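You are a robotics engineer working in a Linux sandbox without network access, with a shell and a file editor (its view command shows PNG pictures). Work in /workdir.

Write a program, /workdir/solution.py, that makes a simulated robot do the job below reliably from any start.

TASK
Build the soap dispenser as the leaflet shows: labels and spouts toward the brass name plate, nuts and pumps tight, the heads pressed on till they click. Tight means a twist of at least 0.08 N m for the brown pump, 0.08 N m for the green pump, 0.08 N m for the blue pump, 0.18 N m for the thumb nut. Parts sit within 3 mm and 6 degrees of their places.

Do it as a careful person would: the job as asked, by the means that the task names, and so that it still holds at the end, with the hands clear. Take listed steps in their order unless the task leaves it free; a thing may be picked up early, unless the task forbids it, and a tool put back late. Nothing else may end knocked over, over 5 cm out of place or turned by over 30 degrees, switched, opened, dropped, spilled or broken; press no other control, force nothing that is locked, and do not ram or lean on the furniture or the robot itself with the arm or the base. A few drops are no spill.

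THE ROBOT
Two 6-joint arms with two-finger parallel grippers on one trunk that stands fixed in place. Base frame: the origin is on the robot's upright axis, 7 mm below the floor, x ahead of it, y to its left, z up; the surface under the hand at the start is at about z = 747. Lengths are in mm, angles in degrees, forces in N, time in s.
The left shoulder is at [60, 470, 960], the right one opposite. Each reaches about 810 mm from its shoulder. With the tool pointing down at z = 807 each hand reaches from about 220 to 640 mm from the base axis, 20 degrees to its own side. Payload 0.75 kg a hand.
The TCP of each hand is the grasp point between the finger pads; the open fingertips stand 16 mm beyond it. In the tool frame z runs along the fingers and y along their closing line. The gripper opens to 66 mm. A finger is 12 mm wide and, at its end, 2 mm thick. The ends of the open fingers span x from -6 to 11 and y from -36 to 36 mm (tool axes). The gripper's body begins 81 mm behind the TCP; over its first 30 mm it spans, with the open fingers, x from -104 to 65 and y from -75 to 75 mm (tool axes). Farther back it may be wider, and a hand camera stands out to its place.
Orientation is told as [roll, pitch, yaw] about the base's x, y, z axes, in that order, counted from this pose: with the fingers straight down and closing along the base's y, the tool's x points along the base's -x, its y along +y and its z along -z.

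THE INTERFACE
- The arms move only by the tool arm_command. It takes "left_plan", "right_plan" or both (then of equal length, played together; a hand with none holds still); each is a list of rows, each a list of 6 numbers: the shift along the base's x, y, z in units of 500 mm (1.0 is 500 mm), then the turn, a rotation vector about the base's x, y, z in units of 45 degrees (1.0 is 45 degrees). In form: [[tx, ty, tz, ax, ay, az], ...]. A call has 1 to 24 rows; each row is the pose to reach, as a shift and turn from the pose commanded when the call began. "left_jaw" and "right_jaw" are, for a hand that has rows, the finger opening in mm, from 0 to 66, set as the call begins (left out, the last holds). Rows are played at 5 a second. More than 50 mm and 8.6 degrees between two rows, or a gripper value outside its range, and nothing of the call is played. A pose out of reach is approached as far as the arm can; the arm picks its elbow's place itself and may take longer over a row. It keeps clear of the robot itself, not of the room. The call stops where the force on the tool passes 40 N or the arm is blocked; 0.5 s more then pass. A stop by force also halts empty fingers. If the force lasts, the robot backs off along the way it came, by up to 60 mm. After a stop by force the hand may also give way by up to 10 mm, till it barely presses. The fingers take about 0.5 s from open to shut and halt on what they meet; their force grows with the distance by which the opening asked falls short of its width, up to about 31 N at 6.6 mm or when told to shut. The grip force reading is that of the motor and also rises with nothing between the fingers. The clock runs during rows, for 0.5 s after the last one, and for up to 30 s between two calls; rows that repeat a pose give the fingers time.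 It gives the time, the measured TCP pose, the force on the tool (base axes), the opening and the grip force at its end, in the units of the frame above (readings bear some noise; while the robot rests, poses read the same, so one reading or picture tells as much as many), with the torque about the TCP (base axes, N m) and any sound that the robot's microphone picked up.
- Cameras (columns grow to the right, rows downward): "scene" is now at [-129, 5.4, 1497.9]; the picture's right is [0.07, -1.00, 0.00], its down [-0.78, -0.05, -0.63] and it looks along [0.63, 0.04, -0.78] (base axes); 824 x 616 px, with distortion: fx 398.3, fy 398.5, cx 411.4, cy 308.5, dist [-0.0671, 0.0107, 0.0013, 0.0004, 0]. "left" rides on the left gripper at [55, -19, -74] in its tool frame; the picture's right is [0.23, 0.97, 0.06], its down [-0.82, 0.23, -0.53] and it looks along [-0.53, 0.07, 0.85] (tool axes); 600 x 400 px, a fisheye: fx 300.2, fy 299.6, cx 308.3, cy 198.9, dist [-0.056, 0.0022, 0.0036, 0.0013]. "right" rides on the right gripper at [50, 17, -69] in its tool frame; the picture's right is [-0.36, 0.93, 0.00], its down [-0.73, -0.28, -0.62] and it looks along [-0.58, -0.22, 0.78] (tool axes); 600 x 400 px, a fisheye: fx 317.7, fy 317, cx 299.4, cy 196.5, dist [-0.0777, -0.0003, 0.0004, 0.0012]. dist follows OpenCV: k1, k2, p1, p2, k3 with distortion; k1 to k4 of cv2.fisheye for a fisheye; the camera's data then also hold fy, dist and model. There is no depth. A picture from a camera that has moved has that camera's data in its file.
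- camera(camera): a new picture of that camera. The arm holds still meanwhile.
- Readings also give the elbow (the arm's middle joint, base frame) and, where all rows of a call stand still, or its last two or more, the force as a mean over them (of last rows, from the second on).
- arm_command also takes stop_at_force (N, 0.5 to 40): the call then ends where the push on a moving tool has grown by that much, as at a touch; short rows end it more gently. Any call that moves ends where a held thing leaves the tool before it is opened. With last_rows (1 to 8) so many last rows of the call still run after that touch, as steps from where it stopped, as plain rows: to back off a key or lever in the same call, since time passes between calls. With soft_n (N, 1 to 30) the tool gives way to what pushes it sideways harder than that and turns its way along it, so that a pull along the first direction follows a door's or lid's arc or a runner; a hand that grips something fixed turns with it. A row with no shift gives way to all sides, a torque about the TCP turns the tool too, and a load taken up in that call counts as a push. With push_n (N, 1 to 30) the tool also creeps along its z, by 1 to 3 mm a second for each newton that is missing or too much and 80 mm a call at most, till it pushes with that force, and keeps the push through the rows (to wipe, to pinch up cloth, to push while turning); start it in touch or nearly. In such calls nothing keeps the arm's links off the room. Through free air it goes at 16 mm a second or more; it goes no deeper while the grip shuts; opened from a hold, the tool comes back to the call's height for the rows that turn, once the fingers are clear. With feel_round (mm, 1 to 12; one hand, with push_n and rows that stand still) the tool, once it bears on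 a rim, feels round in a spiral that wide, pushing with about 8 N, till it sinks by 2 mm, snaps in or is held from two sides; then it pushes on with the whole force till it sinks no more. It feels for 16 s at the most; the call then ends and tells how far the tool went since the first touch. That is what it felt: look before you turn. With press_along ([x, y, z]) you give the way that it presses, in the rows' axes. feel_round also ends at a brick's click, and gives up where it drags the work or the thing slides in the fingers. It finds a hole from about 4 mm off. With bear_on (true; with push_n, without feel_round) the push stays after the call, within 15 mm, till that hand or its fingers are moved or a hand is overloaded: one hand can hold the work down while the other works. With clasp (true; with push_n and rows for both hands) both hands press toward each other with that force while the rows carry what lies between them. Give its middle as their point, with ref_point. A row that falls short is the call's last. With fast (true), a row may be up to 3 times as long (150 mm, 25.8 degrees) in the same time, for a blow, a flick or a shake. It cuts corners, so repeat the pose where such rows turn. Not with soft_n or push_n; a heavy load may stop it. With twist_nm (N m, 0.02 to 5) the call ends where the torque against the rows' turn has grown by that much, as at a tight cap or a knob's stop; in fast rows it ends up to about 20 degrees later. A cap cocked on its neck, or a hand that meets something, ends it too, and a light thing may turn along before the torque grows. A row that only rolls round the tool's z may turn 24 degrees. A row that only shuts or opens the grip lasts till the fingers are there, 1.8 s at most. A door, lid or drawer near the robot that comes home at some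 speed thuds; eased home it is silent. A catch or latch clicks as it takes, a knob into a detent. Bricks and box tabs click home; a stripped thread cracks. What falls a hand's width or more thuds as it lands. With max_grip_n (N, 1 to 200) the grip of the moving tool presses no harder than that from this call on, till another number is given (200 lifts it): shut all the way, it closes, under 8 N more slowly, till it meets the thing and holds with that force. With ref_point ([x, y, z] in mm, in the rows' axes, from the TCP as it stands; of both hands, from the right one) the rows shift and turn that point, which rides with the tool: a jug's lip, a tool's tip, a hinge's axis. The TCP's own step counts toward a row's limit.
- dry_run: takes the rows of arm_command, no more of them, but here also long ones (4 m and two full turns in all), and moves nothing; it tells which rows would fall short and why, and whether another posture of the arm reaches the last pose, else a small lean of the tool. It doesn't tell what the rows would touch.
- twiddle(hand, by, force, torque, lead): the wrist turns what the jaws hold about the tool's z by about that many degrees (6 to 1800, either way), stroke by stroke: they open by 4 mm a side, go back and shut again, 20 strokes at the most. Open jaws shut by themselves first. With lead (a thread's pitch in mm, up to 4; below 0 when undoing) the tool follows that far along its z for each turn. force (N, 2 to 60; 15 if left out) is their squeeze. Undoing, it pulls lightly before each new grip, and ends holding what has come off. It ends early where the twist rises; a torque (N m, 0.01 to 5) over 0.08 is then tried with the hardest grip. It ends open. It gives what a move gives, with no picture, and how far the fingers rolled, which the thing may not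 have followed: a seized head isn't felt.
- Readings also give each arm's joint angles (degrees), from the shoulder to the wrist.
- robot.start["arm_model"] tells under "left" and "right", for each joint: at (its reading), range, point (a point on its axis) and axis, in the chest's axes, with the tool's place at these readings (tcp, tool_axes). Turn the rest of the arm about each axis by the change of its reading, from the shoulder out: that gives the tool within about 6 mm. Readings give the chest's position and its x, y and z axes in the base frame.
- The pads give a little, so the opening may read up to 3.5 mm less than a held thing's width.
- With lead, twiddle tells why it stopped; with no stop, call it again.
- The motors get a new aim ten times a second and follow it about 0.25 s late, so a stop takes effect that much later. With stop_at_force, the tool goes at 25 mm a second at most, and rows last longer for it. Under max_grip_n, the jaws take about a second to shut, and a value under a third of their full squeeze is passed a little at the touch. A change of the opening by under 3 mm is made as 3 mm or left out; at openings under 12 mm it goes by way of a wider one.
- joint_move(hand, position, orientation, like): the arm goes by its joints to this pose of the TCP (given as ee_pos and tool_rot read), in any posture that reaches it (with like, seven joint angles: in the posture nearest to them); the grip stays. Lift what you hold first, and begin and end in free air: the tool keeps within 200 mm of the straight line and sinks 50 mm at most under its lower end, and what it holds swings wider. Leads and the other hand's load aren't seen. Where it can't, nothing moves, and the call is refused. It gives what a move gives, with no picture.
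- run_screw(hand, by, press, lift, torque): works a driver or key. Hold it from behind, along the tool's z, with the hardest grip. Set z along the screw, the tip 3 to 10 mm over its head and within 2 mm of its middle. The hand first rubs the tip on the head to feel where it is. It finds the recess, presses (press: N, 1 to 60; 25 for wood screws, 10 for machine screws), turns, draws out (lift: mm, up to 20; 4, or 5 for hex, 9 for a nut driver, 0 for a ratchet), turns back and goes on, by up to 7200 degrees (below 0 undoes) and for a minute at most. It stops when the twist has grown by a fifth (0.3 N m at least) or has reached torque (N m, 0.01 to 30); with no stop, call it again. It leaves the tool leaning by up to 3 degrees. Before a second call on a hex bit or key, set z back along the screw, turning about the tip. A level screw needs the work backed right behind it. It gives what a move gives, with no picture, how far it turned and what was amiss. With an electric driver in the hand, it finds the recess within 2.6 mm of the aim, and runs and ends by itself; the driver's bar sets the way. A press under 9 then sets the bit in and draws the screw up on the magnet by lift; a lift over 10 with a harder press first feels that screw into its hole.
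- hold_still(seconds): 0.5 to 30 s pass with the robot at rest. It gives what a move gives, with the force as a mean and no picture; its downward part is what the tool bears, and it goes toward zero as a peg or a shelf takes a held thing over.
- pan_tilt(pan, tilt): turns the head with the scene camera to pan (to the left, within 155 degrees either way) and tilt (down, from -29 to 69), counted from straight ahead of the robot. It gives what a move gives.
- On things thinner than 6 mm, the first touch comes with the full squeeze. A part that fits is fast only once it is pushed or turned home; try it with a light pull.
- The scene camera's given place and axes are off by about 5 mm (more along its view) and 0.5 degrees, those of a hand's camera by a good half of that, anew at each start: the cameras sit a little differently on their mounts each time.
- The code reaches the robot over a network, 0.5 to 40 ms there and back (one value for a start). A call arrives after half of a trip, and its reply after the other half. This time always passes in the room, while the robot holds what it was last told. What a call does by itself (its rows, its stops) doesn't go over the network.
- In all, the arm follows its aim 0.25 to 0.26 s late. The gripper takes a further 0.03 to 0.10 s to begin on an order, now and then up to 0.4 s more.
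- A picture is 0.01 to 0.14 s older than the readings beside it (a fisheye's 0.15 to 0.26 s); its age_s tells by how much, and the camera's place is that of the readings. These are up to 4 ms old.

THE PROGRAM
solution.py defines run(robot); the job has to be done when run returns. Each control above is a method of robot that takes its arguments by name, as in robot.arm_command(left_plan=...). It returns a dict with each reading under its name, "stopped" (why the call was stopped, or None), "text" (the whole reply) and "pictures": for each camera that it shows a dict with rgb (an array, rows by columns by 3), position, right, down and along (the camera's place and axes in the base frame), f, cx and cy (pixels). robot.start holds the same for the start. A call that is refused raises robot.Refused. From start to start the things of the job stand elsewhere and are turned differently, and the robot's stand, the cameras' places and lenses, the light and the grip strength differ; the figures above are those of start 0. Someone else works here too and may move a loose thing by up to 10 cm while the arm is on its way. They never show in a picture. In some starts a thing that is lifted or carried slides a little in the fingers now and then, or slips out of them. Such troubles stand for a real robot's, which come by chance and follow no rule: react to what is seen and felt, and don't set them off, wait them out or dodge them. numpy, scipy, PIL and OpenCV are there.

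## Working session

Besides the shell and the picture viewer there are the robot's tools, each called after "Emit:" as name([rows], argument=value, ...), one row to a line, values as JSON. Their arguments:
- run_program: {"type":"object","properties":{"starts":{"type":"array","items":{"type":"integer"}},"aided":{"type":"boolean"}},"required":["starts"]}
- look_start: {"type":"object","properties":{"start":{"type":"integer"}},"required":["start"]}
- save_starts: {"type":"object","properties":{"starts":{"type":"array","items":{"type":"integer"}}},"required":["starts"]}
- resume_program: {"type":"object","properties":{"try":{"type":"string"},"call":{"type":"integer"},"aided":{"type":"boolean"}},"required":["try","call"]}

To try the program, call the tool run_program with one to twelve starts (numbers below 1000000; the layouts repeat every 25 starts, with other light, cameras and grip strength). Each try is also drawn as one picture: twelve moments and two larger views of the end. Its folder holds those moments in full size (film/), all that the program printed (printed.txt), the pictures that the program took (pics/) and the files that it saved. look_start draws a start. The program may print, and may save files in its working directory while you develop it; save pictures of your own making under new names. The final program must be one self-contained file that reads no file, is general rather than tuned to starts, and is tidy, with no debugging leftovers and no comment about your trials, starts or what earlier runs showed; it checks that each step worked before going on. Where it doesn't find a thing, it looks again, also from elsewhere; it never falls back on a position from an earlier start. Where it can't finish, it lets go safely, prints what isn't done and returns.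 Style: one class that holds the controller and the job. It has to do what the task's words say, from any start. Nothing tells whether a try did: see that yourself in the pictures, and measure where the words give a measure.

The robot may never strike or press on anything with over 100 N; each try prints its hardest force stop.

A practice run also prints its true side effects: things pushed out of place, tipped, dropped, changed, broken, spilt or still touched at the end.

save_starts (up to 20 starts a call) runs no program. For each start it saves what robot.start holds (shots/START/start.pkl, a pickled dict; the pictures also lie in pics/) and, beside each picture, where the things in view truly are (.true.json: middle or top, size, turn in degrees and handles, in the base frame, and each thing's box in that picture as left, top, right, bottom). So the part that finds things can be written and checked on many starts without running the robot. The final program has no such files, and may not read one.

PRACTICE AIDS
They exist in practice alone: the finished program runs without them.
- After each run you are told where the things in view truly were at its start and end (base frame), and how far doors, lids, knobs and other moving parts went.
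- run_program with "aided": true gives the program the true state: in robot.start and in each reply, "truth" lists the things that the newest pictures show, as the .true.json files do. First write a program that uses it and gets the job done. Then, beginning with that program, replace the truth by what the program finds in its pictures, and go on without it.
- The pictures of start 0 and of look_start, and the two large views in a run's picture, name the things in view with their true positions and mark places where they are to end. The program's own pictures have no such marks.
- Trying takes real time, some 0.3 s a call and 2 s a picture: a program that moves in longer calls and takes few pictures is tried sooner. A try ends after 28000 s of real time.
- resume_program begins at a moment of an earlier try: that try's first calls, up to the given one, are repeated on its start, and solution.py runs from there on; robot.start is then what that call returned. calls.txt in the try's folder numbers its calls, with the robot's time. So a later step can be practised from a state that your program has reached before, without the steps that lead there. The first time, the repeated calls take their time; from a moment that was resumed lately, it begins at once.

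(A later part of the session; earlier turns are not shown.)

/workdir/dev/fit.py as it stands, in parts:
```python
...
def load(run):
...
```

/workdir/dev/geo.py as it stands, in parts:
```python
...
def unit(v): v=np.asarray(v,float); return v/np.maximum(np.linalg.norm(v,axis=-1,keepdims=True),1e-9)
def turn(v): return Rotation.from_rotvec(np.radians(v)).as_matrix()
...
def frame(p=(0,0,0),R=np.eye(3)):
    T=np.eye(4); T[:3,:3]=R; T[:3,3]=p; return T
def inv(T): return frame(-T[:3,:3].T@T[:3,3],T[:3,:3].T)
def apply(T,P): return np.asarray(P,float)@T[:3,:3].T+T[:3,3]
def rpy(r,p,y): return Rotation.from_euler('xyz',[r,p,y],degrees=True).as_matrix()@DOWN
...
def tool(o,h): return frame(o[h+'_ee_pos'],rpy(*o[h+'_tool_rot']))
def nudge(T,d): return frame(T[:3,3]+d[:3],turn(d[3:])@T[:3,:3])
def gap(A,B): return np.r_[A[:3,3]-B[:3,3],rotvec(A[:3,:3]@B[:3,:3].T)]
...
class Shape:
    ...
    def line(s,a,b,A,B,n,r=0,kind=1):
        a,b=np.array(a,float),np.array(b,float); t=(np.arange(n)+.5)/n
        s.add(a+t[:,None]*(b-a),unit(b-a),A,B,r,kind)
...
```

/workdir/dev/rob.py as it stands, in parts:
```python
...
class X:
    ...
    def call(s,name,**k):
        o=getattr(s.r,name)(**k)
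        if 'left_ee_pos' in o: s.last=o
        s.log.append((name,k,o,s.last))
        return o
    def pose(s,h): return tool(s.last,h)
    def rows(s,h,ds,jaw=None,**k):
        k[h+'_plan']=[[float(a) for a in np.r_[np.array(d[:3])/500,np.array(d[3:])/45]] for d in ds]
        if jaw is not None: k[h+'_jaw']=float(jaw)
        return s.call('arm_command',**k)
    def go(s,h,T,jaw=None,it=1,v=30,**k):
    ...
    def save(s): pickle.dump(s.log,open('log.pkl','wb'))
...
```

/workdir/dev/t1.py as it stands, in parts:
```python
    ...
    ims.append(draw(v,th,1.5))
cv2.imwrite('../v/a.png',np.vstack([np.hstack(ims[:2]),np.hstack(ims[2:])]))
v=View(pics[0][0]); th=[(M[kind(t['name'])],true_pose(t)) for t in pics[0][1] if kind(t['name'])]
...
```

View /workdir/v/a.png

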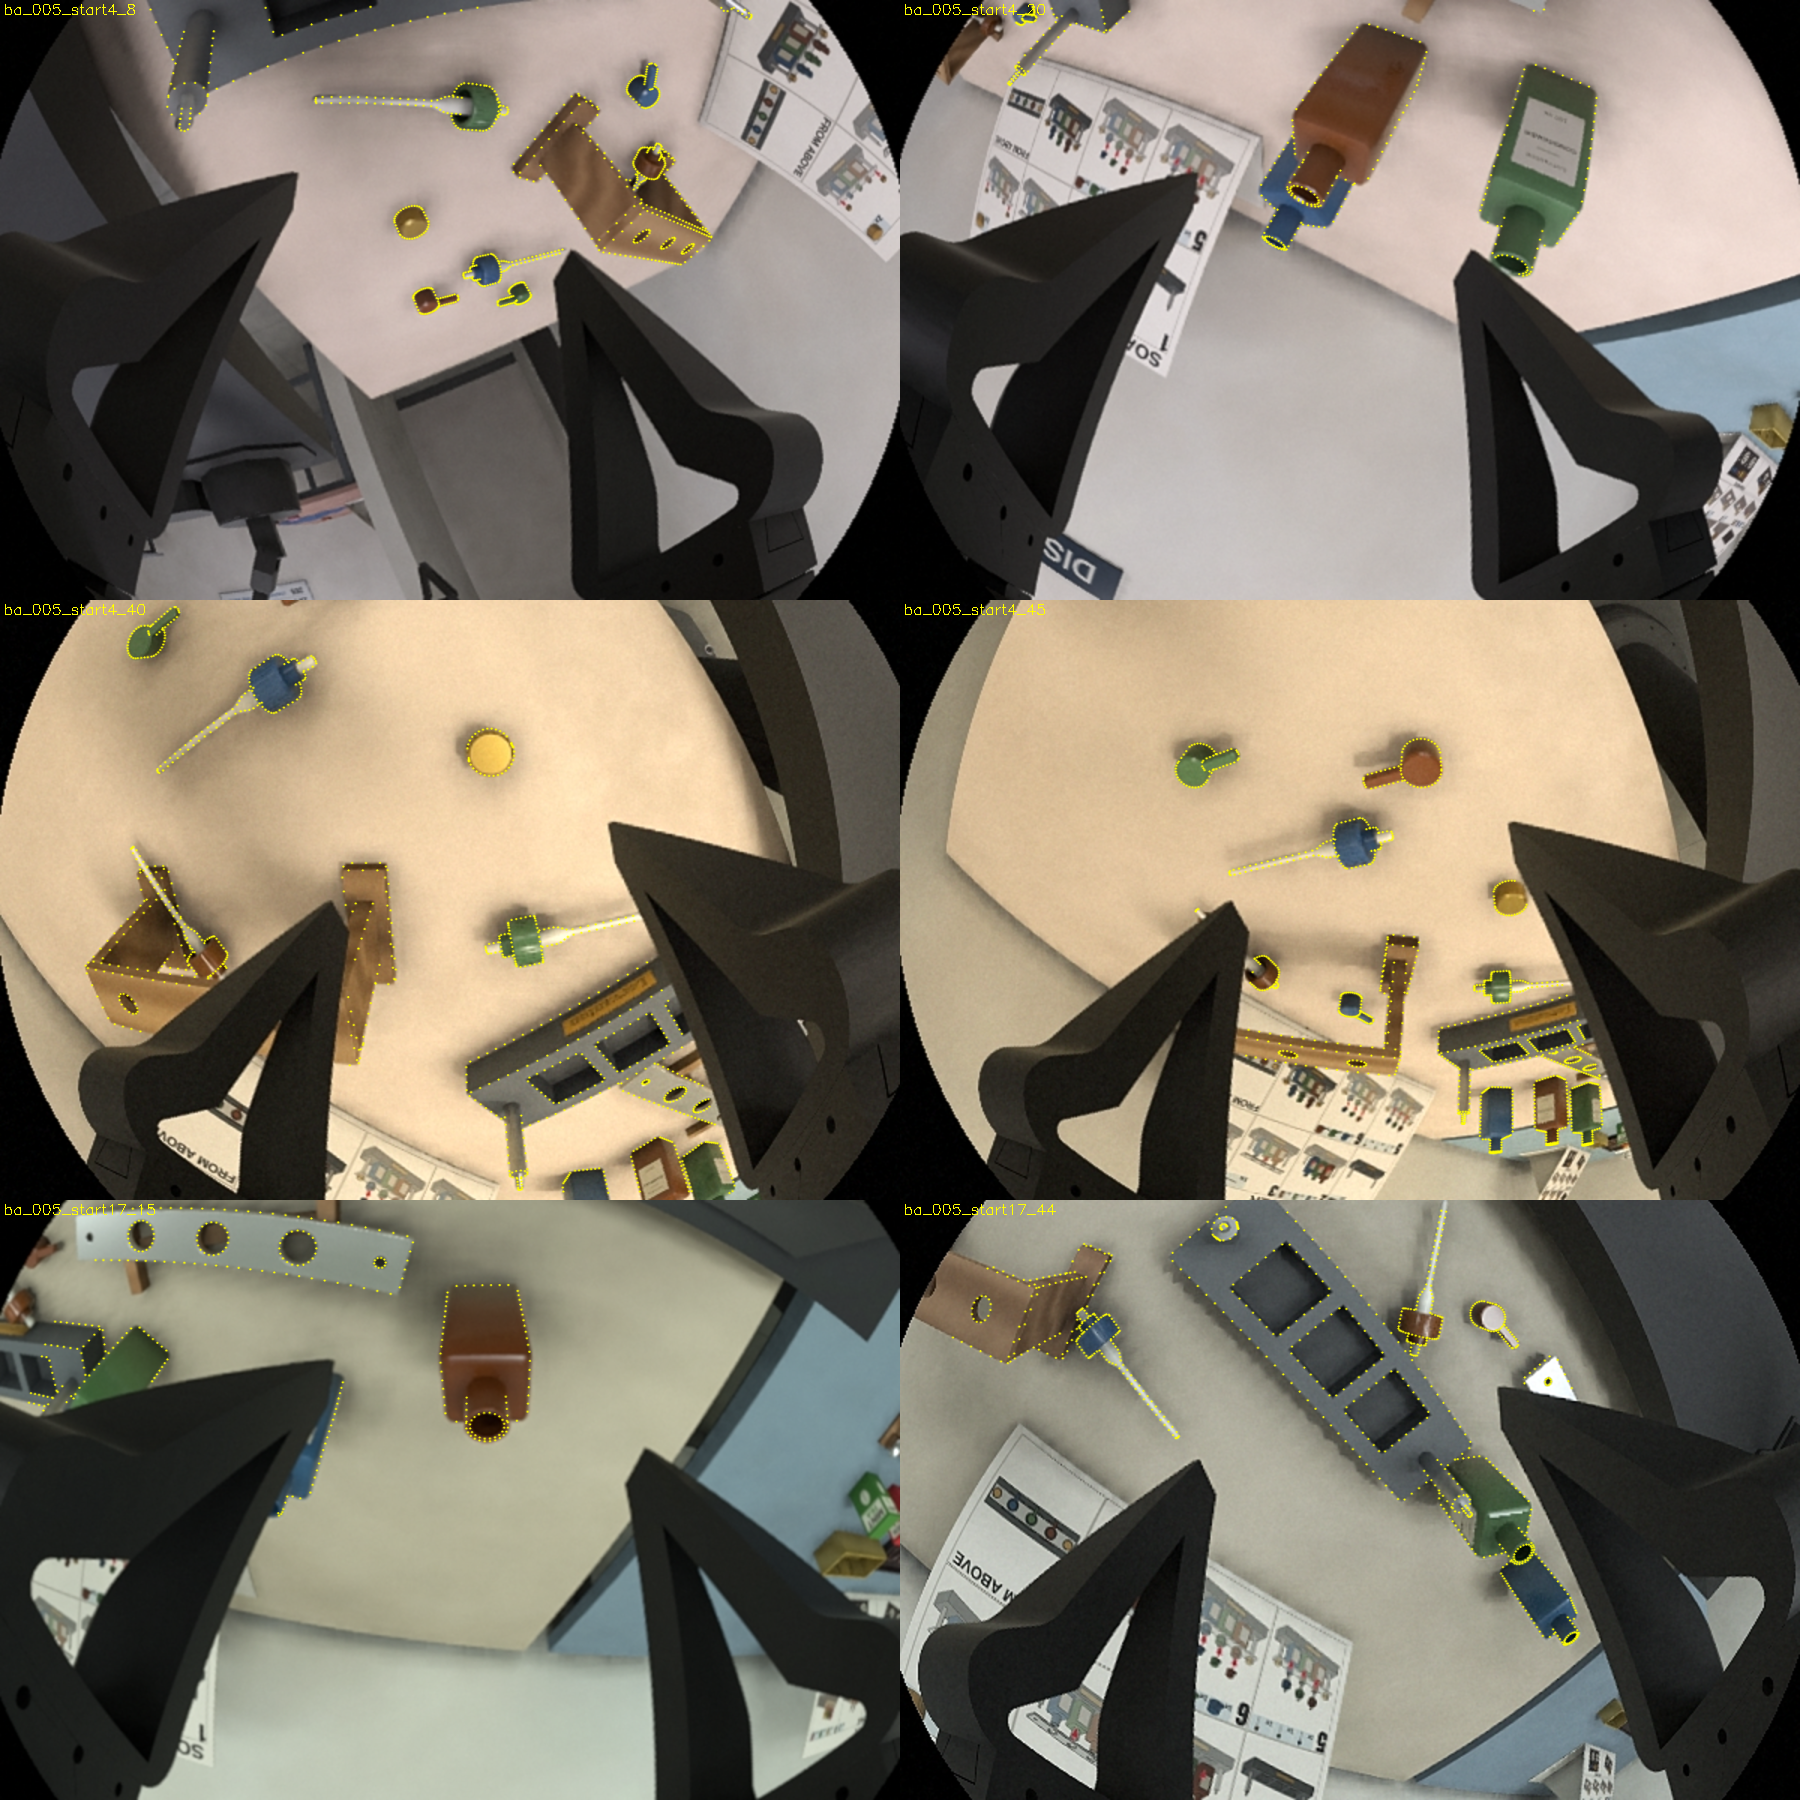

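```bash
cd /workdir/dev; cat > kin.py <<'E'
from geo import *
import pickle
from scipy.optimize import least_squares
J6=[0,1,3,4,5,6]
class Chain:
    def __init__(s,start,h):
        m=start['arm_model'][h]; c=np.array(start['chest position']); s.q0=np.array(m['at'])[J6]; s.p=np.array(m['point'])[J6]+c; s.a=unit(np.array(m['axis'])[J6])
        u,_,v=np.linalg.svd(np.array(m['tool_axes']).T); s.T=frame(np.array(m['tcp'])+c,u@v)
    def fk(s,q):
        T=np.eye(4); P=[];A=[]
        for p,a,d in zip(s.p,s.a,q-s.q0):
            P.append(apply(T,p)); A.append(T[:3,:3]@a); R=turn(a*d); T=T@frame(p-R@p,R)
        return T@s.T,np.array(P),np.array(A)
    def grav(s,q):
        T,P,A=s.fk(q); C=[(P[1]+P[2])/2,(P[2]+P[4])/2,P[4]*.55+T[:3,3]*.45]; m=[.8,.7,.8]; first=[1,2,5]
        return np.array([sum(np.cross(c-P[j],-EZ*9.8*mm)@A[j]/1000 for c,mm,f in zip(C,m,first) if j<=f) for j in range(6)])
if __name__=='__main__':
  D=pickle.load(open('cams.pkl','rb'))
  for run,V in D.items():
    st=pickle.load(open(f'../runs/{run}/log.pkl','rb'))[0][2]
    for h in ('left','right'):
        ch=Chain(st,h); S=[v for v in V if v[0]==h]; Q=np.array([v[3][h+'_joint angles'] for v in S])[:,J6]
        e=np.array([gap(ch.fk(q)[0],tool(v[3],h)) for q,v in zip(Q,S)]); print(run,h,'fk-read',e.mean(0),e.std(0))
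        C=[inv(tool(v[3],h))@v[2] for v in S]; print(' mount',np.mean([c[:3,3] for c in C],0),np.std([c[:3,3] for c in C],0))
        G=np.array([ch.grav(q) for q in Q]); dQ=np.diff(Q,axis=0,prepend=Q[:1])
        def res(x,mode):
            r=[]
            for q,v,c,g,dq in zip(Q,S,C,G,dQ):
                d=x[:6].copy()
                if mode>0: d+=x[12:18]*g
                if mode>1: d+=x[18:24]*np.tanh(dq/1)
                if mode>2: d+=x[24:30]*np.tanh(g/.05)
                T=ch.fk(q+d)[0]@inv(ch.fk(q)[0])@tool(v[3],h)@c@frame(x[6:9],turn(x[9:12]))
                r.append(gap(T,v[1])*[1,1,1,4,4,4])
            return np.r_[np.concatenate(r),x[:6]/3,x[6:9]/3,x[9:12]/.4,x[12:]/1.]
        for mode in range(4):
            o=least_squares(res,np.zeros(30),args=(mode,),loss='soft_l1'); r=res(o.x,mode)[:6*len(S)].reshape(-1,6)/[1,1,1,4,4,4]
            print('  mode',mode,'rms',r.std(0),'off',o.x[:6],'cam',o.x[6:12],'\n      ',o.x[12:12+6*mode])
E
python3 kin.py
```

```text
005_start4 left fk-read [ 0.01 -0.1  -0.28  0.02 -0.01 -0.  ] [0.26 0.18 0.18 0.05 0.04 0.05]
 mount [ 54.08 -13.81 -73.83] [0.16 0.13 0.14]
  mode 0 rms [1.39 1.24 1.24 0.21 0.19 0.06] off [ 1.26  0.15 -0.24 -2.58 -0.46 -0.67] cam [-1.   -1.9  -0.56  0.02  0.36  0.33] 
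       []
  mode 1 rms [1.27 1.24 1.13 0.23 0.15 0.06] off [ 1.25 -0.16  0.63 -2.57 -0.41 -0.71] cam [-1.02 -2.11 -0.2   0.02  0.38  0.34] 
       [-0.    0.05 -0.26  0.21  0.12  0.  ]
  mode 2 rms [1.26 1.19 1.13 0.23 0.15 0.06] off [ 1.23 -0.16  0.61 -2.57 -0.38 -0.72] cam [-1.02 -2.16 -0.19  0.02  0.38  0.34] 
       [-0.    0.05 -0.26  0.38  0.07 -0.    0.04  0.01  0.01  0.04 -0.01 -0.02]
  mode 3 rms [1.26 1.18 1.13 0.22 0.14 0.05] off [ 1.24 -0.03  0.68 -2.58 -0.38 -0.72] cam [-1.   -2.23 -0.08  0.04  0.38  0.34] 
       [ 0.    0.06 -0.3   0.18  0.19 -0.    0.04  0.    0.01  0.05 -0.02 -0.02 -0.   -0.19  0.07  0.05 -0.02 -0.  ]
005_start4 right fk-read [ 0.04 -0.13 -0.1   0.01 -0.01  0.01] [0.27 0.24 0.24 0.05 0.05 0.06]
 mount [ 52.96  16.29 -72.15] [0.14 0.17 0.18]
  mode 0 rms [1.03 1.47 1.17 0.19 0.16 0.1 ] off [ 0.91 -0.23  0.63 -1.56 -1.48  0.24] cam [ 1.67 -2.11 -3.45 -0.02  0.3   0.15] 
       []
  mode 1 rms [0.92 1.55 0.93 0.2  0.21 0.09] off [ 0.91 -0.68  1.46 -1.56 -1.4   0.25] cam [ 1.59 -2.28 -2.9  -0.03  0.29  0.14] 
       [-0.    0.07 -0.25 -0.04  0.27 -0.  ]
  mode 2 rms [0.89 1.56 0.91 0.19 0.22 0.09] off [ 0.91 -0.71  1.46 -1.56 -1.37  0.26] cam [ 1.59 -2.27 -2.9  -0.02  0.3   0.14] 
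       [-0.    0.07 -0.25 -0.04  0.07 -0.    0.01 -0.02 -0.01  0.   -0.06  0.01]
  mode 3 rms [0.89 1.56 0.91 0.19 0.22 0.09] off [ 0.91 -0.64  1.34 -1.56 -1.37  0.26] cam [ 1.58 -2.27 -2.9  -0.02  0.29  0.14] 
       [-0.    0.07 -0.26 -0.09 -0.02 -0.    0.01 -0.02 -0.01  0.   -0.06  0.01  0.   -0.07  0.14  0.01  0.02 -0.01]
005_start17 left fk-read [ 0.17 -0.06 -0.03 -0.01  0.    0.01] [0.18 0.2  0.28 0.06 0.05 0.06]
 mount [ 45.98 -10.89 -69.96] [0.14 0.12 0.14]
  mode 0 rms [1.13 3.04 1.98 0.22 0.17 0.12] off [-0.22 -0.77  1.39  2.91 -2.93  4.46] cam [-3.6  -0.43 -2.92 -0.68  0.14  0.1 ] 
       []
  mode 1 rms [1.07 3.02 1.58 0.32 0.2  0.09] off [-0.22 -1.19  1.03  2.97 -2.79  4.42] cam [-3.59 -0.44 -2.38 -0.69  0.21  0.14] 
       [ 0.    0.07  0.12  0.05 -0.21 -0.  ]
  mode 2 rms [1.11 3.02 1.5  0.32 0.2  0.1 ] off [-0.22 -1.32  1.04  2.99 -2.67  4.4 ] cam [-3.71 -0.6  -2.06 -0.67  0.23  0.15] 
       [ 0.    0.08  0.11 -0.07 -0.57 -0.    0.06 -0.   -0.04 -0.03 -0.14 -0.03]
  mode 3 rms [1.11 3.02 1.49 0.33 0.2  0.1 ] off [-0.22 -1.33  0.93  2.99 -2.67  4.4 ] cam [-3.71 -0.62 -2.05 -0.67  0.23  0.16] 
       [-0.    0.08  0.11 -0.17 -0.65 -0.    0.06 -0.   -0.04 -0.02 -0.14 -0.03 -0.    0.02  0.1   0.03  0.03 -0.01]
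005_start17 right fk-read [ 0.11  0.04  0.02  0.01 -0.01  0.  ] [0.2  0.24 0.21 0.04 0.06 0.05]
 mount [ 49.96   9.15 -71.07] [0.19 0.15 0.16]
  mode 0 rms [0.83 0.99 0.63 0.13 0.15 0.06] off [-0.98 -0.15  0.16  1.89  0.48 -2.01] cam [-1.13 -0.05  1.37 -0.01 -0.12 -0.1 ] 
       []
  mode 1 rms [0.73 0.98 0.51 0.16 0.17 0.06] off [-0.98  0.1   0.04  1.89  0.43 -2.02] cam [-1.11 -0.02  1.02 -0.03 -0.11 -0.1 ] 
       [ 0.   -0.04  0.03 -0.02  0.03  0.  ]
  mode 2 rms [0.61 0.98 0.54 0.16 0.16 0.06] off [-0.99  0.08  0.1   1.9   0.43 -2.04] cam [-1.03  0.04  1.01 -0.04 -0.11 -0.1 ] 
       [ 0.   -0.03  0.02  0.1  -0.09  0.    0.04 -0.06 -0.06  0.03 -0.04  0.01]
  mode 3 rms [0.61 0.96 0.56 0.16 0.15 0.06] off [-0.99 -0.02 -0.12  1.91  0.42 -2.04] cam [-1.04  0.05  0.98 -0.05 -0.11 -0.1 ] 
       [-0.   -0.04  0.09  0.19  0.11 -0.    0.04 -0.05 -0.06  0.02 -0.04  0.01 -0.    0.15 -0.01 -0.02 -0.03  0.  ]
```

```bash
cd /workdir
cat >> dev/rob.py <<'E'
from kin import Chain,J6
def ik(ch,T,q):
    q=np.array(q,float)
    for _ in range(20):
        F,P,A=ch.fk(q); J=np.r_[np.radians(np.cross(A,F[:3,3]-P)).T,A.T]; e=gap(T,F); q+=np.clip(np.linalg.solve(J,e),-15,15)
        if abs(e).max()<1e-3: break
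    return q
E
cat > solution.py <<'E'
import sys; sys.path.insert(0,'/workdir/dev')
from rob import *
def run(robot):
    x=X(robot); h='right'; ch=Chain(robot.start,h); st={'C':x.pose(h)}
    def Q(): return ik(ch,x.pose(h),np.array(x.last[h+'_joint angles'])[J6])
    def rep(tag):
        q=Q(); print(f'{tag:14s} t={x.last["t"]:.1f}',gap(x.pose(h),st['C']),'dq',q-ik(ch,st['C'],q),'F',x.last[h+'_force'],x.last[h+'_wrist_torque'])
    def rows(ds,tag,**k):
        x.rows(h,ds,**k); st['C']=nudge(st['C'],np.array(ds[-1],float)); rep(tag)
    def go(T,tag):
        d=gap(T,st['C']); n=int(max(1,np.ceil(np.linalg.norm(d[:3])/30),np.ceil(np.linalg.norm(d[3:])/7))); rows([d*(i+1)/n for i in range(n)],tag)
    def hold(s=.5): x.call('hold_still',seconds=s); rep('hold')
    rows([np.zeros(6)],'zero')
    go(frame([400,-150,930],rpy(0,0,40)),'go'); hold(); hold(); hold(2)
    for ax in range(3):
        for s in (1,1,1,1,1,1,-1,-1,-1,-1,-1,-1):
            rows([np.eye(6)[ax]*s*1.5],f'ax{ax} {s}')
        hold()
    go(frame([400,-150,880],rpy(0,0,40)),'down'); hold(); hold(2)
    go(frame([400,-150,930],rpy(0,0,40)),'up'); hold(); hold(2)
    for amp in (10,20):
      for rep_ in range(2):
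        ds=[np.array([.5,.5,1,0,0,0])*amp*(-.75)**i for i in range(10)]+[np.zeros(6)]
        rows(ds,'dither'); hold()
    x.save()
E
```

```text
(no output)
```

Emit:
run_program(starts=[10])

```text
start 10: the program ran to its end; ended at 60 s after 58 calls; force stops 0; side effects: none; picture: runs/006_start10/film.png
truly, at the start (base frame, mm): dispenser base middle [439.0, -3.0, 798.0], turned -114.0 degrees; brown bottle middle [325.0, 539.0, 798.0], turned 49.0 degrees; green bottle middle [428.0, 308.0, 798.0], turned -149.0 degrees; blue bottle middle [527.0, 260.0, 798.0], turned -101.0 degrees; lock bar middle [237.0, 299.0, 754.0], turned -79.0 degrees; brown pump middle [603.0, 152.0, 753.0], turned -128.0 degrees; brown pump head middle [468.0, -281.0, 747.0], turned -4.0 degrees; green pump middle [457.0, -175.0, 753.0], turned 39.0 degrees; green pump head middle [423.0, -373.0, 747.0], turned 156.0 degrees; blue pump middle [356.0, -284.0, 753.0], turned 80.0 degrees; blue pump head middle [577.0, 5.0, 747.0], turned -160.0 degrees; thumb nut middle [568.0, -114.0, 745.0], turned -45.0 degrees; thumb nut middle [310.0, -127.0, 745.0], turned -13.0 degrees; pump stand middle [605.0, -283.0, 792.0], turned -105.0 degrees; green tea carton middle [217.0, 945.0, 771.0], turned -74.0 degrees; coffee spoon middle [109.0, 896.0, 753.0], turned -78.0 degrees
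truly, at the end (base frame, mm): dispenser base middle [439.0, -3.0, 798.0], turned -114.0 degrees; brown bottle middle [325.0, 539.0, 798.0], turned 49.0 degrees; green bottle middle [428.0, 308.0, 798.0], turned -149.0 degrees; blue bottle middle [527.0, 260.0, 798.0], turned -101.0 degrees; lock bar middle [237.0, 299.0, 754.0], turned -79.0 degrees; brown pump middle [603.0, 152.0, 753.0], turned -128.0 degrees; brown pump head middle [468.0, -281.0, 747.0], turned -4.0 degrees; green pump middle [457.0, -175.0, 753.0], turned 39.0 degrees; green pump head middle [423.0, -373.0, 747.0], turned 156.0 degrees; blue pump middle [356.0, -284.0, 753.0], turned 80.0 degrees; blue pump head middle [577.0, 5.0, 747.0], turned -160.0 degrees; thumb nut middle [568.0, -114.0, 745.0], turned -45.0 degrees; thumb nut middle [310.0, -127.0, 745.0], turned -13.0 degrees; pump stand middle [605.0, -283.0, 792.0], turned -105.0 degrees; green tea carton middle [217.0, 945.0, 771.0], turned -74.0 degrees; coffee spoon middle [109.0, 896.0, 753.0], turned -78.0 degrees
 1.24  0.09] dq [-0.2   1.04 -0.27  0.58  0.4  -0.44] F [7.8, 7.6, 0.2] [-0.13, 0.22, -0.04]
ax2 -1         t=34.1 [ 0.    0.4  -6.3  -0.26  1.09  0.1 ] dq [-0.2   1.04 -0.43  0.57  0.36 -0.44] F [6.0, 7.0, 1.6] [-0.1, 0.2, -0.03]
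ax2 -1         t=34.8 [ 0.1   0.6  -5.5  -0.2   1.01  0.1 ] dq [-0.19  0.98 -0.48  0.56  0.38 -0.43] F [5.9, 7.0, 1.0] [-0.11, 0.2, 0.04]
hold           t=35.9 [ 0.1   0.6  -5.5  -0.2   1.01  0.1 ] dq [-0.19  0.98 -0.48  0.56  0.38 -0.43] F [6.9, 6.5, 0.2] [-0.15, 0.2, -0.03]
down           t=36.8 [-0.6   0.7   4.7   0.59  0.23  0.  ] dq [-0.14 -0.49 -0.14  0.64  0.4  -0.39] F [0.5, 1.1, 2.1] [-0.1, 0.15, -0.04]
hold           t=37.8 [-0.5   0.8   4.4   0.59  0.23  0.  ] dq [-0.14 -0.45 -0.16  0.64  0.37 -0.39] F [0.5, -0.4, 3.8] [-0.17, 0.17, -0.03]
hold           t=40.3 [-0.5   0.7   4.4   0.59  0.23  0.  ] dq [-0.15 -0.46 -0.14  0.64  0.36 -0.4 ] F [1.3, 1.1, 3.4] [-0.13, 0.19, -0.03]
up             t=41.2 [ -1.6   -1.2  -12.4   -0.65   1.55   0.09] dq [-0.22  1.36  0.27  0.6  -0.06 -0.48] F [0.5, 1.3, -4.6] [0.18, -0.13, 0.0]
hold           t=42.2 [ -1.7   -1.2  -12.3   -0.71   1.62   0.09] dq [-0.22  1.41  0.18  0.61  0.09 -0.48] F [1.0, 0.1, -5.1] [0.2, -0.11, -0.05]
hold           t=44.7 [ -1.7   -1.2  -12.3   -0.71   1.62   0.09] dq [-0.22  1.41  0.18  0.61  0.09 -0.48] F [0.7, 0.2, -5.4] [0.19, -0.1, -0.03]
dither         t=47.4 [ -2.1   -2.1  -10.    -0.52   1.39   0.09] dq [-0.26  0.9   0.54  0.59 -0.07 -0.51] F [2.2, 2.1, -2.2] [-0.01, 0.07, -0.03]
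hold           t=48.4 [ -2.1   -2.1  -10.    -0.52   1.39   0.09] dq [-0.26  0.9   0.54  0.59 -0.07 -0.51] F [2.5, 3.1, -2.5] [0.03, 0.1, -0.04]
dither         t=51.1 [-1.2  -1.2  -8.8  -0.39  1.24  0.09] dq [-0.25  0.94  0.23  0.58  0.   -0.5 ] F [6.0, 5.0, -2.0] [-0.02, 0.12, 0.03]
hold           t=52.1 [-1.2  -1.2  -8.8  -0.39  1.24  0.09] dq [-0.25  0.94  0.23  0.58  0.   -0.5 ] F [6.2, 4.5, -1.4] [-0.03, 0.08, -0.05]
dither         t=54.8 [-1.4  -0.9  -5.8  -0.26  1.09  0.1 ] dq [-0.2   0.65  0.1   0.57  0.22 -0.45] F [-1.6, -1.7, -2.5] [0.07, -0.05, 0.0]
hold           t=55.9 [-1.4  -0.9  -5.8  -0.26  1.09  0.1 ] dq [-0.2   0.65  0.1   0.57  0.22 -0.45] F [-1.5, -1.5, -3.0] [0.07, -0.03, -0.03]
dither         t=58.6 [-1.7  -1.6  -6.6  -0.26  1.09  0.1 ] dq [-0.24  0.56  0.41  0.57  0.   -0.49] F [1.2, 1.6, -1.6] [0.06, 0.07, -0.02]
hold           t=59.6 [-1.7  -1.6  -6.6  -0.26  1.09  0.1 ] dq [-0.24  0.56  0.41  0.57  0.   -0.49] F [2.1, 1.5, -1.1] [0.02, 0.02, 0.0]
```

```bash
cd /workdir; cat $(ls -d runs/* | tail -1)/printed.txt
```

```text
zero           t=0.7 [ 0.1  0.2  0.   0.  -0.   0.1] dq [ 0.02  0.04 -0.05 -0.    0.01 -0.08] F [1.2, 0.8, 1.0] [-0.04, -0.02, 0.01]
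go             t=2.6 [-0.8  -2.    0.3   0.33  0.54 -0.2 ] dq [-0.37 -0.28  0.39  0.63  0.05 -0.34] F [-6.7, -5.7, -1.2] [0.05, -0.01, -0.07]
hold           t=3.6 [-0.1  -1.4   0.2   0.4   0.46 -0.2 ] dq [-0.38 -0.16  0.23  0.63  0.01 -0.34] F [-7.1, -6.4, -1.7] [0.18, -0.12, -0.02]
hold           t=4.7 [-0.1  -1.4   0.2   0.4   0.46 -0.2 ] dq [-0.38 -0.16  0.23  0.63  0.01 -0.34] F [-7.3, -6.6, -1.6] [0.18, -0.14, -0.04]
hold           t=7.2 [-0.1  -1.4   0.2   0.4   0.46 -0.2 ] dq [-0.38 -0.16  0.23  0.63  0.01 -0.34] F [-7.3, -6.4, -1.2] [0.2, -0.12, -0.03]
ax0 1          t=7.9 [-0.8  -0.2  -0.1   0.33  0.54 -0.  ] dq [-0.21 -0.02  0.06  0.63  0.14 -0.37] F [-7.5, -6.5, -0.9] [0.17, -0.08, -0.03]
ax0 1          t=8.6 [-2.1   0.   -0.2   0.33  0.54 -0.  ] dq [-0.08 -0.17  0.32  0.63  0.02 -0.25] F [-6.4, -6.6, -1.2] [0.21, -0.11, -0.02]
ax0 1          t=9.3 [-2.4   0.3   0.3   0.33  0.54  0.1 ] dq [-0.03 -0.2   0.27  0.63  0.1  -0.29] F [-7.0, -7.3, -1.6] [0.16, -0.13, 0.0]
ax0 1          t=10.0 [-2.7  -0.2  -0.1   0.27  0.62  0.1 ] dq [-0.06 -0.22  0.38  0.63  0.11 -0.32] F [-5.7, -5.8, -1.5] [0.11, -0.08, -0.03]
ax0 1          t=10.7 [-2.3   0.   -0.3   0.33  0.54 -0.  ] dq [-0.07 -0.2   0.38  0.63 -0.01 -0.23] F [-7.4, -6.1, -0.8] [0.23, -0.13, -0.04]
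ax0 1          t=11.4 [-2.7  -0.6  -0.2   0.33  0.54 -0.  ] dq [-0.09 -0.34  0.59  0.63 -0.08 -0.25] F [-7.8, -7.0, -0.9] [0.22, -0.12, -0.05]
ax0 -1         t=12.1 [-1.2  -0.6  -0.2   0.33  0.54  0.1 ] dq [-0.21 -0.12  0.24  0.63  0.06 -0.47] F [-4.3, -2.8, -0.2] [0.12, -0.06, -0.03]
ax0 -1         t=12.8 [ 0.3  -0.6  -0.2   0.33  0.54  0.1 ] dq [-0.34  0.09 -0.11  0.63  0.19 -0.59] F [-0.5, 0.0, 0.2] [0.02, 0.01, -0.03]
ax0 -1         t=13.6 [ 0.5  -0.3  -1.1   0.2   0.69  0.1 ] dq [-0.33  0.34 -0.33  0.64  0.37 -0.59] F [4.2, 2.8, 1.3] [-0.09, 0.19, 0.01]
ax0 -1         t=14.3 [ 0.1  -0.7  -3.   -0.    0.78  0.1 ] dq [-0.3   0.47 -0.16  0.54  0.27 -0.53] F [4.3, 3.7, 1.0] [-0.04, 0.1, 0.03]
ax0 -1         t=15.0 [ 0.   -0.6  -4.5  -0.13  0.93  0.2 ] dq [-0.28  0.68 -0.21  0.55  0.3  -0.63] F [5.8, 6.6, 1.5] [-0.13, 0.2, -0.01]
ax0 -1         t=15.7 [ 0.3  -0.8  -6.4  -0.26  1.09  0.2 ] dq [-0.33  0.94 -0.24  0.57  0.28 -0.68] F [7.7, 6.3, 0.8] [-0.12, 0.19, -0.04]
hold           t=16.7 [ 0.3  -0.8  -6.4  -0.26  1.09  0.2 ] dq [-0.33  0.94 -0.24  0.57  0.28 -0.68] F [7.1, 6.6, 0.7] [-0.13, 0.2, 0.02]
ax1 1          t=17.4 [-0.1  -1.9  -6.4  -0.26  1.09  0.2 ] dq [-0.4   0.73  0.08  0.57  0.16 -0.74] F [3.1, 2.4, -1.5] [0.01, 0.08, -0.01]
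ax1 1          t=18.1 [-0.7  -2.6  -6.5  -0.26  1.09  0.2 ] dq [-0.41  0.56  0.38  0.57  0.03 -0.76] F [-3.4, -3.4, -2.2] [0.12, -0.02, -0.01]
ax1 1          t=18.9 [-0.2  -3.1  -5.3  -0.13  0.93  0.1 ] dq [-0.49  0.36  0.47  0.56 -0.06 -0.73] F [-2.9, -4.8, -3.3] [0.21, -0.12, -0.03]
ax1 1          t=19.6 [-0.7  -2.4  -3.6  -0.    0.78  0.2 ] dq [-0.38  0.16  0.46  0.55 -0.05 -0.72] F [-4.8, -5.3, -2.6] [0.22, -0.12, 0.0]
ax1 1          t=20.3 [-1.   -3.1  -2.9   0.06  0.7   0.2 ] dq [-0.41 -0.09  0.72  0.55 -0.16 -0.75] F [-5.9, -5.5, -1.3] [0.15, -0.08, 0.03]
ax1 1          t=21.0 [-0.4  -1.8  -1.3   0.33  0.54  0.2 ] dq [-0.38 -0.12  0.46  0.63 -0.17 -0.74] F [-6.3, -6.3, -2.0] [0.18, -0.12, 0.01]
ax1 -1         t=21.7 [-0.4  -0.2  -1.2   0.33  0.54  0.2 ] dq [-0.24  0.09  0.09  0.63 -0.02 -0.6 ] F [-1.2, -0.6, 0.2] [0.07, 0.01, -0.01]
ax1 -1         t=22.4 [-0.4   1.3  -1.3   0.33  0.54  0.2 ] dq [-0.11  0.3  -0.22  0.63  0.09 -0.47] F [0.5, 1.0, 0.4] [0.13, -0.07, 0.0]
ax1 -1         t=23.1 [-1.    1.2  -3.3  -0.    0.78  0.1 ] dq [-0.04  0.58 -0.28  0.55  0.27 -0.28] F [4.5, 5.0, 1.3] [-0.02, 0.1, -0.06]
ax1 -1         t=23.9 [-1.3   0.4  -5.3  -0.2   1.01  0.1 ] dq [-0.09  0.74 -0.15  0.57  0.28 -0.34] F [6.7, 5.6, 0.9] [-0.08, 0.18, 0.0]
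ax1 -1         t=24.6 [-1.6   0.5  -6.9  -0.33  1.16  0.1 ] dq [-0.06  0.93 -0.14  0.58  0.28 -0.31] F [7.6, 6.9, -0.1] [-0.11, 0.17, -0.05]
ax1 -1         t=25.3 [-1.    1.   -7.4  -0.33  1.16  0.1 ] dq [-0.07  1.11 -0.33  0.58  0.29 -0.32] F [7.2, 8.1, -0.1] [-0.11, 0.18, 0.0]
hold           t=26.3 [-0.7   0.1  -7.6  -0.39  1.24  0.09] dq [-0.17  1.11 -0.29  0.58  0.35 -0.42] F [7.6, 8.5, -0.2] [-0.12, 0.22, -0.01]
ax2 1          t=27.0 [-1.1  -0.3  -9.3  -0.39  1.24  0.09] dq [-0.17  1.1   0.08  0.58 -0.   -0.43] F [8.1, 7.9, -1.3] [0.0, 0.06, -0.06]
ax2 1          t=27.7 [-1.1  -0.2  -9.5  -0.33  1.16  0.1 ] dq [-0.16  1.05  0.2   0.58 -0.17 -0.41] F [6.0, 6.7, -1.7] [0.17, -0.13, -0.03]
ax2 1          t=28.4 [ -2.1   -0.9  -11.2   -0.58   1.47   0.09] dq [-0.15  1.17  0.34  0.6  -0.04 -0.4 ] F [0.0, 1.4, -4.6] [0.18, -0.11, -0.04]
ax2 1          t=29.1 [ -2.5   -1.3  -12.7   -0.71   1.62   0.09] dq [-0.16  1.27  0.47  0.61 -0.07 -0.41] F [1.0, 0.5, -5.2] [0.19, -0.09, 0.0]
ax2 1          t=29.9 [ -2.2   -1.3  -12.9   -0.65   1.55   0.09] dq [-0.18  1.25  0.55  0.6  -0.23 -0.43] F [1.0, 0.3, -5.3] [0.21, -0.13, 0.02]
ax2 1          t=30.6 [ -1.8   -0.8  -12.6   -0.65   1.55   0.09] dq [-0.17  1.35  0.33  0.6  -0.1  -0.42] F [0.8, 0.2, -5.1] [0.18, -0.12, 0.0]
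ax2 -1         t=31.3 [ -1.8   -0.8  -11.    -0.65   1.55   0.09] dq [-0.17  1.27  0.14  0.6   0.16 -0.41] F [4.4, 4.1, -3.0] [0.01, 0.05, -0.05]
ax2 -1         t=32.0 [-1.8  -0.8  -9.5  -0.65  1.55  0.09] dq [-0.17  1.19 -0.04  0.6   0.41 -0.41] F [5.2, 5.8, -0.9] [-0.13, 0.2, -0.02]
ax2 -1         t=32.7 [-1.   -0.1  -8.1  -0.45  1.32  0.09] dq [-0.17  1.13 -0.21  0.58  0.36 -0.41] F [8.0, 6.6, -0.2] [-0.12, 0.18, -0.01]
ax2 -1         t=33.4 [-0.7  -0.2  -7.1  -0.39  1.24  0.09] dq [-0.2   1.04 -0.27  0.58  0.4  -0.44] F [7.8, 7.6, 0.2] [-0.13, 0.22, -0.04]
ax2 -1         t=34.1 [ 0.    0.4  -6.3  -0.26  1.09  0.1 ] dq [-0.2   1.04 -0.43  0.57  0.36 -0.44] F [6.0, 7.0, 1.6] [-0.1, 0.2, -0.03]
ax2 -1         t=34.8 [ 0.1   0.6  -5.5  -0.2   1.01  0.1 ] dq [-0.19  0.98 -0.48  0.56  0.38 -0.43] F [5.9, 7.0, 1.0] [-0.11, 0.2, 0.04]
hold           t=35.9 [ 0.1   0.6  -5.5  -0.2   1.01  0.1 ] dq [-0.19  0.98 -0.48  0.56  0.38 -0.43] F [6.9, 6.5, 0.2] [-0.15, 0.2, -0.03]
down           t=36.8 [-0.6   0.7   4.7   0.59  0.23  0.  ] dq [-0.14 -0.49 -0.14  0.64  0.4  -0.39] F [0.5, 1.1, 2.1] [-0.1, 0.15, -0.04]
hold           t=37.8 [-0.5   0.8   4.4   0.59  0.23  0.  ] dq [-0.14 -0.45 -0.16  0.64  0.37 -0.39] F [0.5, -0.4, 3.8] [-0.17, 0.17, -0.03]
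hold           t=40.3 [-0.5   0.7   4.4   0.59  0.23  0.  ] dq [-0.15 -0.46 -0.14  0.64  0.36 -0.4 ] F [1.3, 1.1, 3.4] [-0.13, 0.19, -0.03]
up             t=41.2 [ -1.6   -1.2  -12.4   -0.65   1.55   0.09] dq [-0.22  1.36  0.27  0.6  -0.06 -0.48] F [0.5, 1.3, -4.6] [0.18, -0.13, 0.0]
hold           t=42.2 [ -1.7   -1.2  -12.3   -0.71   1.62   0.09] dq [-0.22  1.41  0.18  0.61  0.09 -0.48] F [1.0, 0.1, -5.1] [0.2, -0.11, -0.05]
hold           t=44.7 [ -1.7   -1.2  -12.3   -0.71   1.62   0.09] dq [-0.22  1.41  0.18  0.61  0.09 -0.48] F [0.7, 0.2, -5.4] [0.19, -0.1, -0.03]
dither         t=47.4 [ -2.1   -2.1  -10.    -0.52   1.39   0.09] dq [-0.26  0.9   0.54  0.59 -0.07 -0.51] F [2.2, 2.1, -2.2] [-0.01, 0.07, -0.03]
hold           t=48.4 [ -2.1   -2.1  -10.    -0.52   1.39   0.09] dq [-0.26  0.9   0.54  0.59 -0.07 -0.51] F [2.5, 3.1, -2.5] [0.03, 0.1, -0.04]
dither         t=51.1 [-1.2  -1.2  -8.8  -0.39  1.24  0.09] dq [-0.25  0.94  0.23  0.58  0.   -0.5 ] F [6.0, 5.0, -2.0] [-0.02, 0.12, 0.03]
hold           t=52.1 [-1.2  -1.2  -8.8  -0.39  1.24  0.09] dq [-0.25  0.94  0.23  0.58  0.   -0.5 ] F [6.2, 4.5, -1.4] [-0.03, 0.08, -0.05]
dither         t=54.8 [-1.4  -0.9  -5.8  -0.26  1.09  0.1 ] dq [-0.2   0.65  0.1   0.57  0.22 -0.45] F [-1.6, -1.7, -2.5] [0.07, -0.05, 0.0]
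hold           t=55.9 [-1.4  -0.9  -5.8  -0.26  1.09  0.1 ] dq [-0.2   0.65  0.1   0.57  0.22 -0.45] F [-1.5, -1.5, -3.0] [0.07, -0.03, -0.03]
dither         t=58.6 [-1.7  -1.6  -6.6  -0.26  1.09  0.1 ] dq [-0.24  0.56  0.41  0.57  0.   -0.49] F [1.2, 1.6, -1.6] [0.06, 0.07, -0.02]
hold           t=59.6 [-1.7  -1.6  -6.6  -0.26  1.09  0.1 ] dq [-0.24  0.56  0.41  0.57  0.   -0.49] F [2.1, 1.5, -1.1] [0.02, 0.02, 0.0]
```

```bash
cd /workdir/dev; cat > fr.py <<'E'
from rob import *
import sys
def series(run,h):
    L=pickle.load(open(f'../runs/{run}/log.pkl','rb')); st=L[0][2]; ch=Chain(st,h); C=tool(st,h); out=[]; qp=np.array(st[h+'_joint angles'])[J6]; qc=qp.copy(); dirn=np.zeros(6)
    for n,k,o,last in L[1:]:
        if n not in('arm_command','hold_still'): continue
        q=ik(ch,tool(o,h),np.array(o[h+'_joint angles'])[J6]); big=False
        if h+'_plan' in k:
            r=np.array(k[h+'_plan'])*np.r_[[500]*3,[45]*3]; C0=C; C=nudge(C0,r[-1]); qc=ik(ch,C,q)
            if len(r)>1 and abs(r).max()>0: dirn=qc-ik(ch,nudge(C0,r[max(0,len(r)-3)]),q); big=True
        F,P,A=ch.fk(q); J=np.r_[np.cross(A,F[:3,3]-P).T/1000,A.T]; tau=J.T@np.r_[o[h+'_force'],o[h+'_wrist_torque']]
        out.append(dict(q=q,e=qc-q,tau=tau,g=ch.grav(q),d=dirn.copy(),big=big,dq=q-qp,own=h+'_plan' in k)); qp=q
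    return out
if __name__=='__main__':
    W,H=600,300; im=np.full((H*6,W*3,3),255,np.uint8)
    def plot(r,c,x,y,col,xl,yl):
        for a,b in zip(x,y): cv2.circle(im,(int(c*W+W/2+a/xl*W/2),int(r*H+H/2-np.clip(b/yl,-1,1)*H/2)),2,col,-1)
        cv2.line(im,(c*W,r*H+H//2),(c*W+W,r*H+H//2),(200,200,200)); cv2.line(im,(c*W+W//2,r*H),(c*W+W//2,r*H+H),(200,200,200)); cv2.rectangle(im,(c*W,r*H),(c*W+W,r*H+H),0); cv2.putText(im,f'x+-{xl} y+-{yl}',(c*W+4,r*H+15),0,.5,0)
    for (run,h),col in zip([('005_start4','left'),('005_start4','right'),('005_start17','left'),('005_start17','right'),('006_start10','right')],[(255,0,0),(0,160,0),(0,0,255),(0,160,255),(0,0,0)]):
        S=[s for s in series(run,h) if s['own'] and (not s['big'])]
        g=lambda k:np.array([s[k] for s in S])
        for j in range(6):
            plot(j,0,g('tau')[:,j],g('e')[:,j],col,[2,5,3,.5,.5,.2][j],2.5)
            m=abs(g('d')[:,j])>1.5
            plot(j,1,(np.sign(g('d')[:,j])*(abs(g('g')[:,j])+[1,0,0,.3,.3,.5][j]))[m],g('e')[m,j],col,[2,10,6,1.2,1.2,1][j],2.5)
            plot(j,2,(np.sign(g('d')[:,j])*(abs(g('g')[:,j])+[1,0,0,.3,.3,.5][j]))[m],g('tau')[m,j],col,[2,10,6,1.2,1.2,1][j],[2,5,3,.5,.5,.2][j])
    cv2.imwrite('../v/a.png',im)
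E
python3 fr.py
```

```text
(no output)
```

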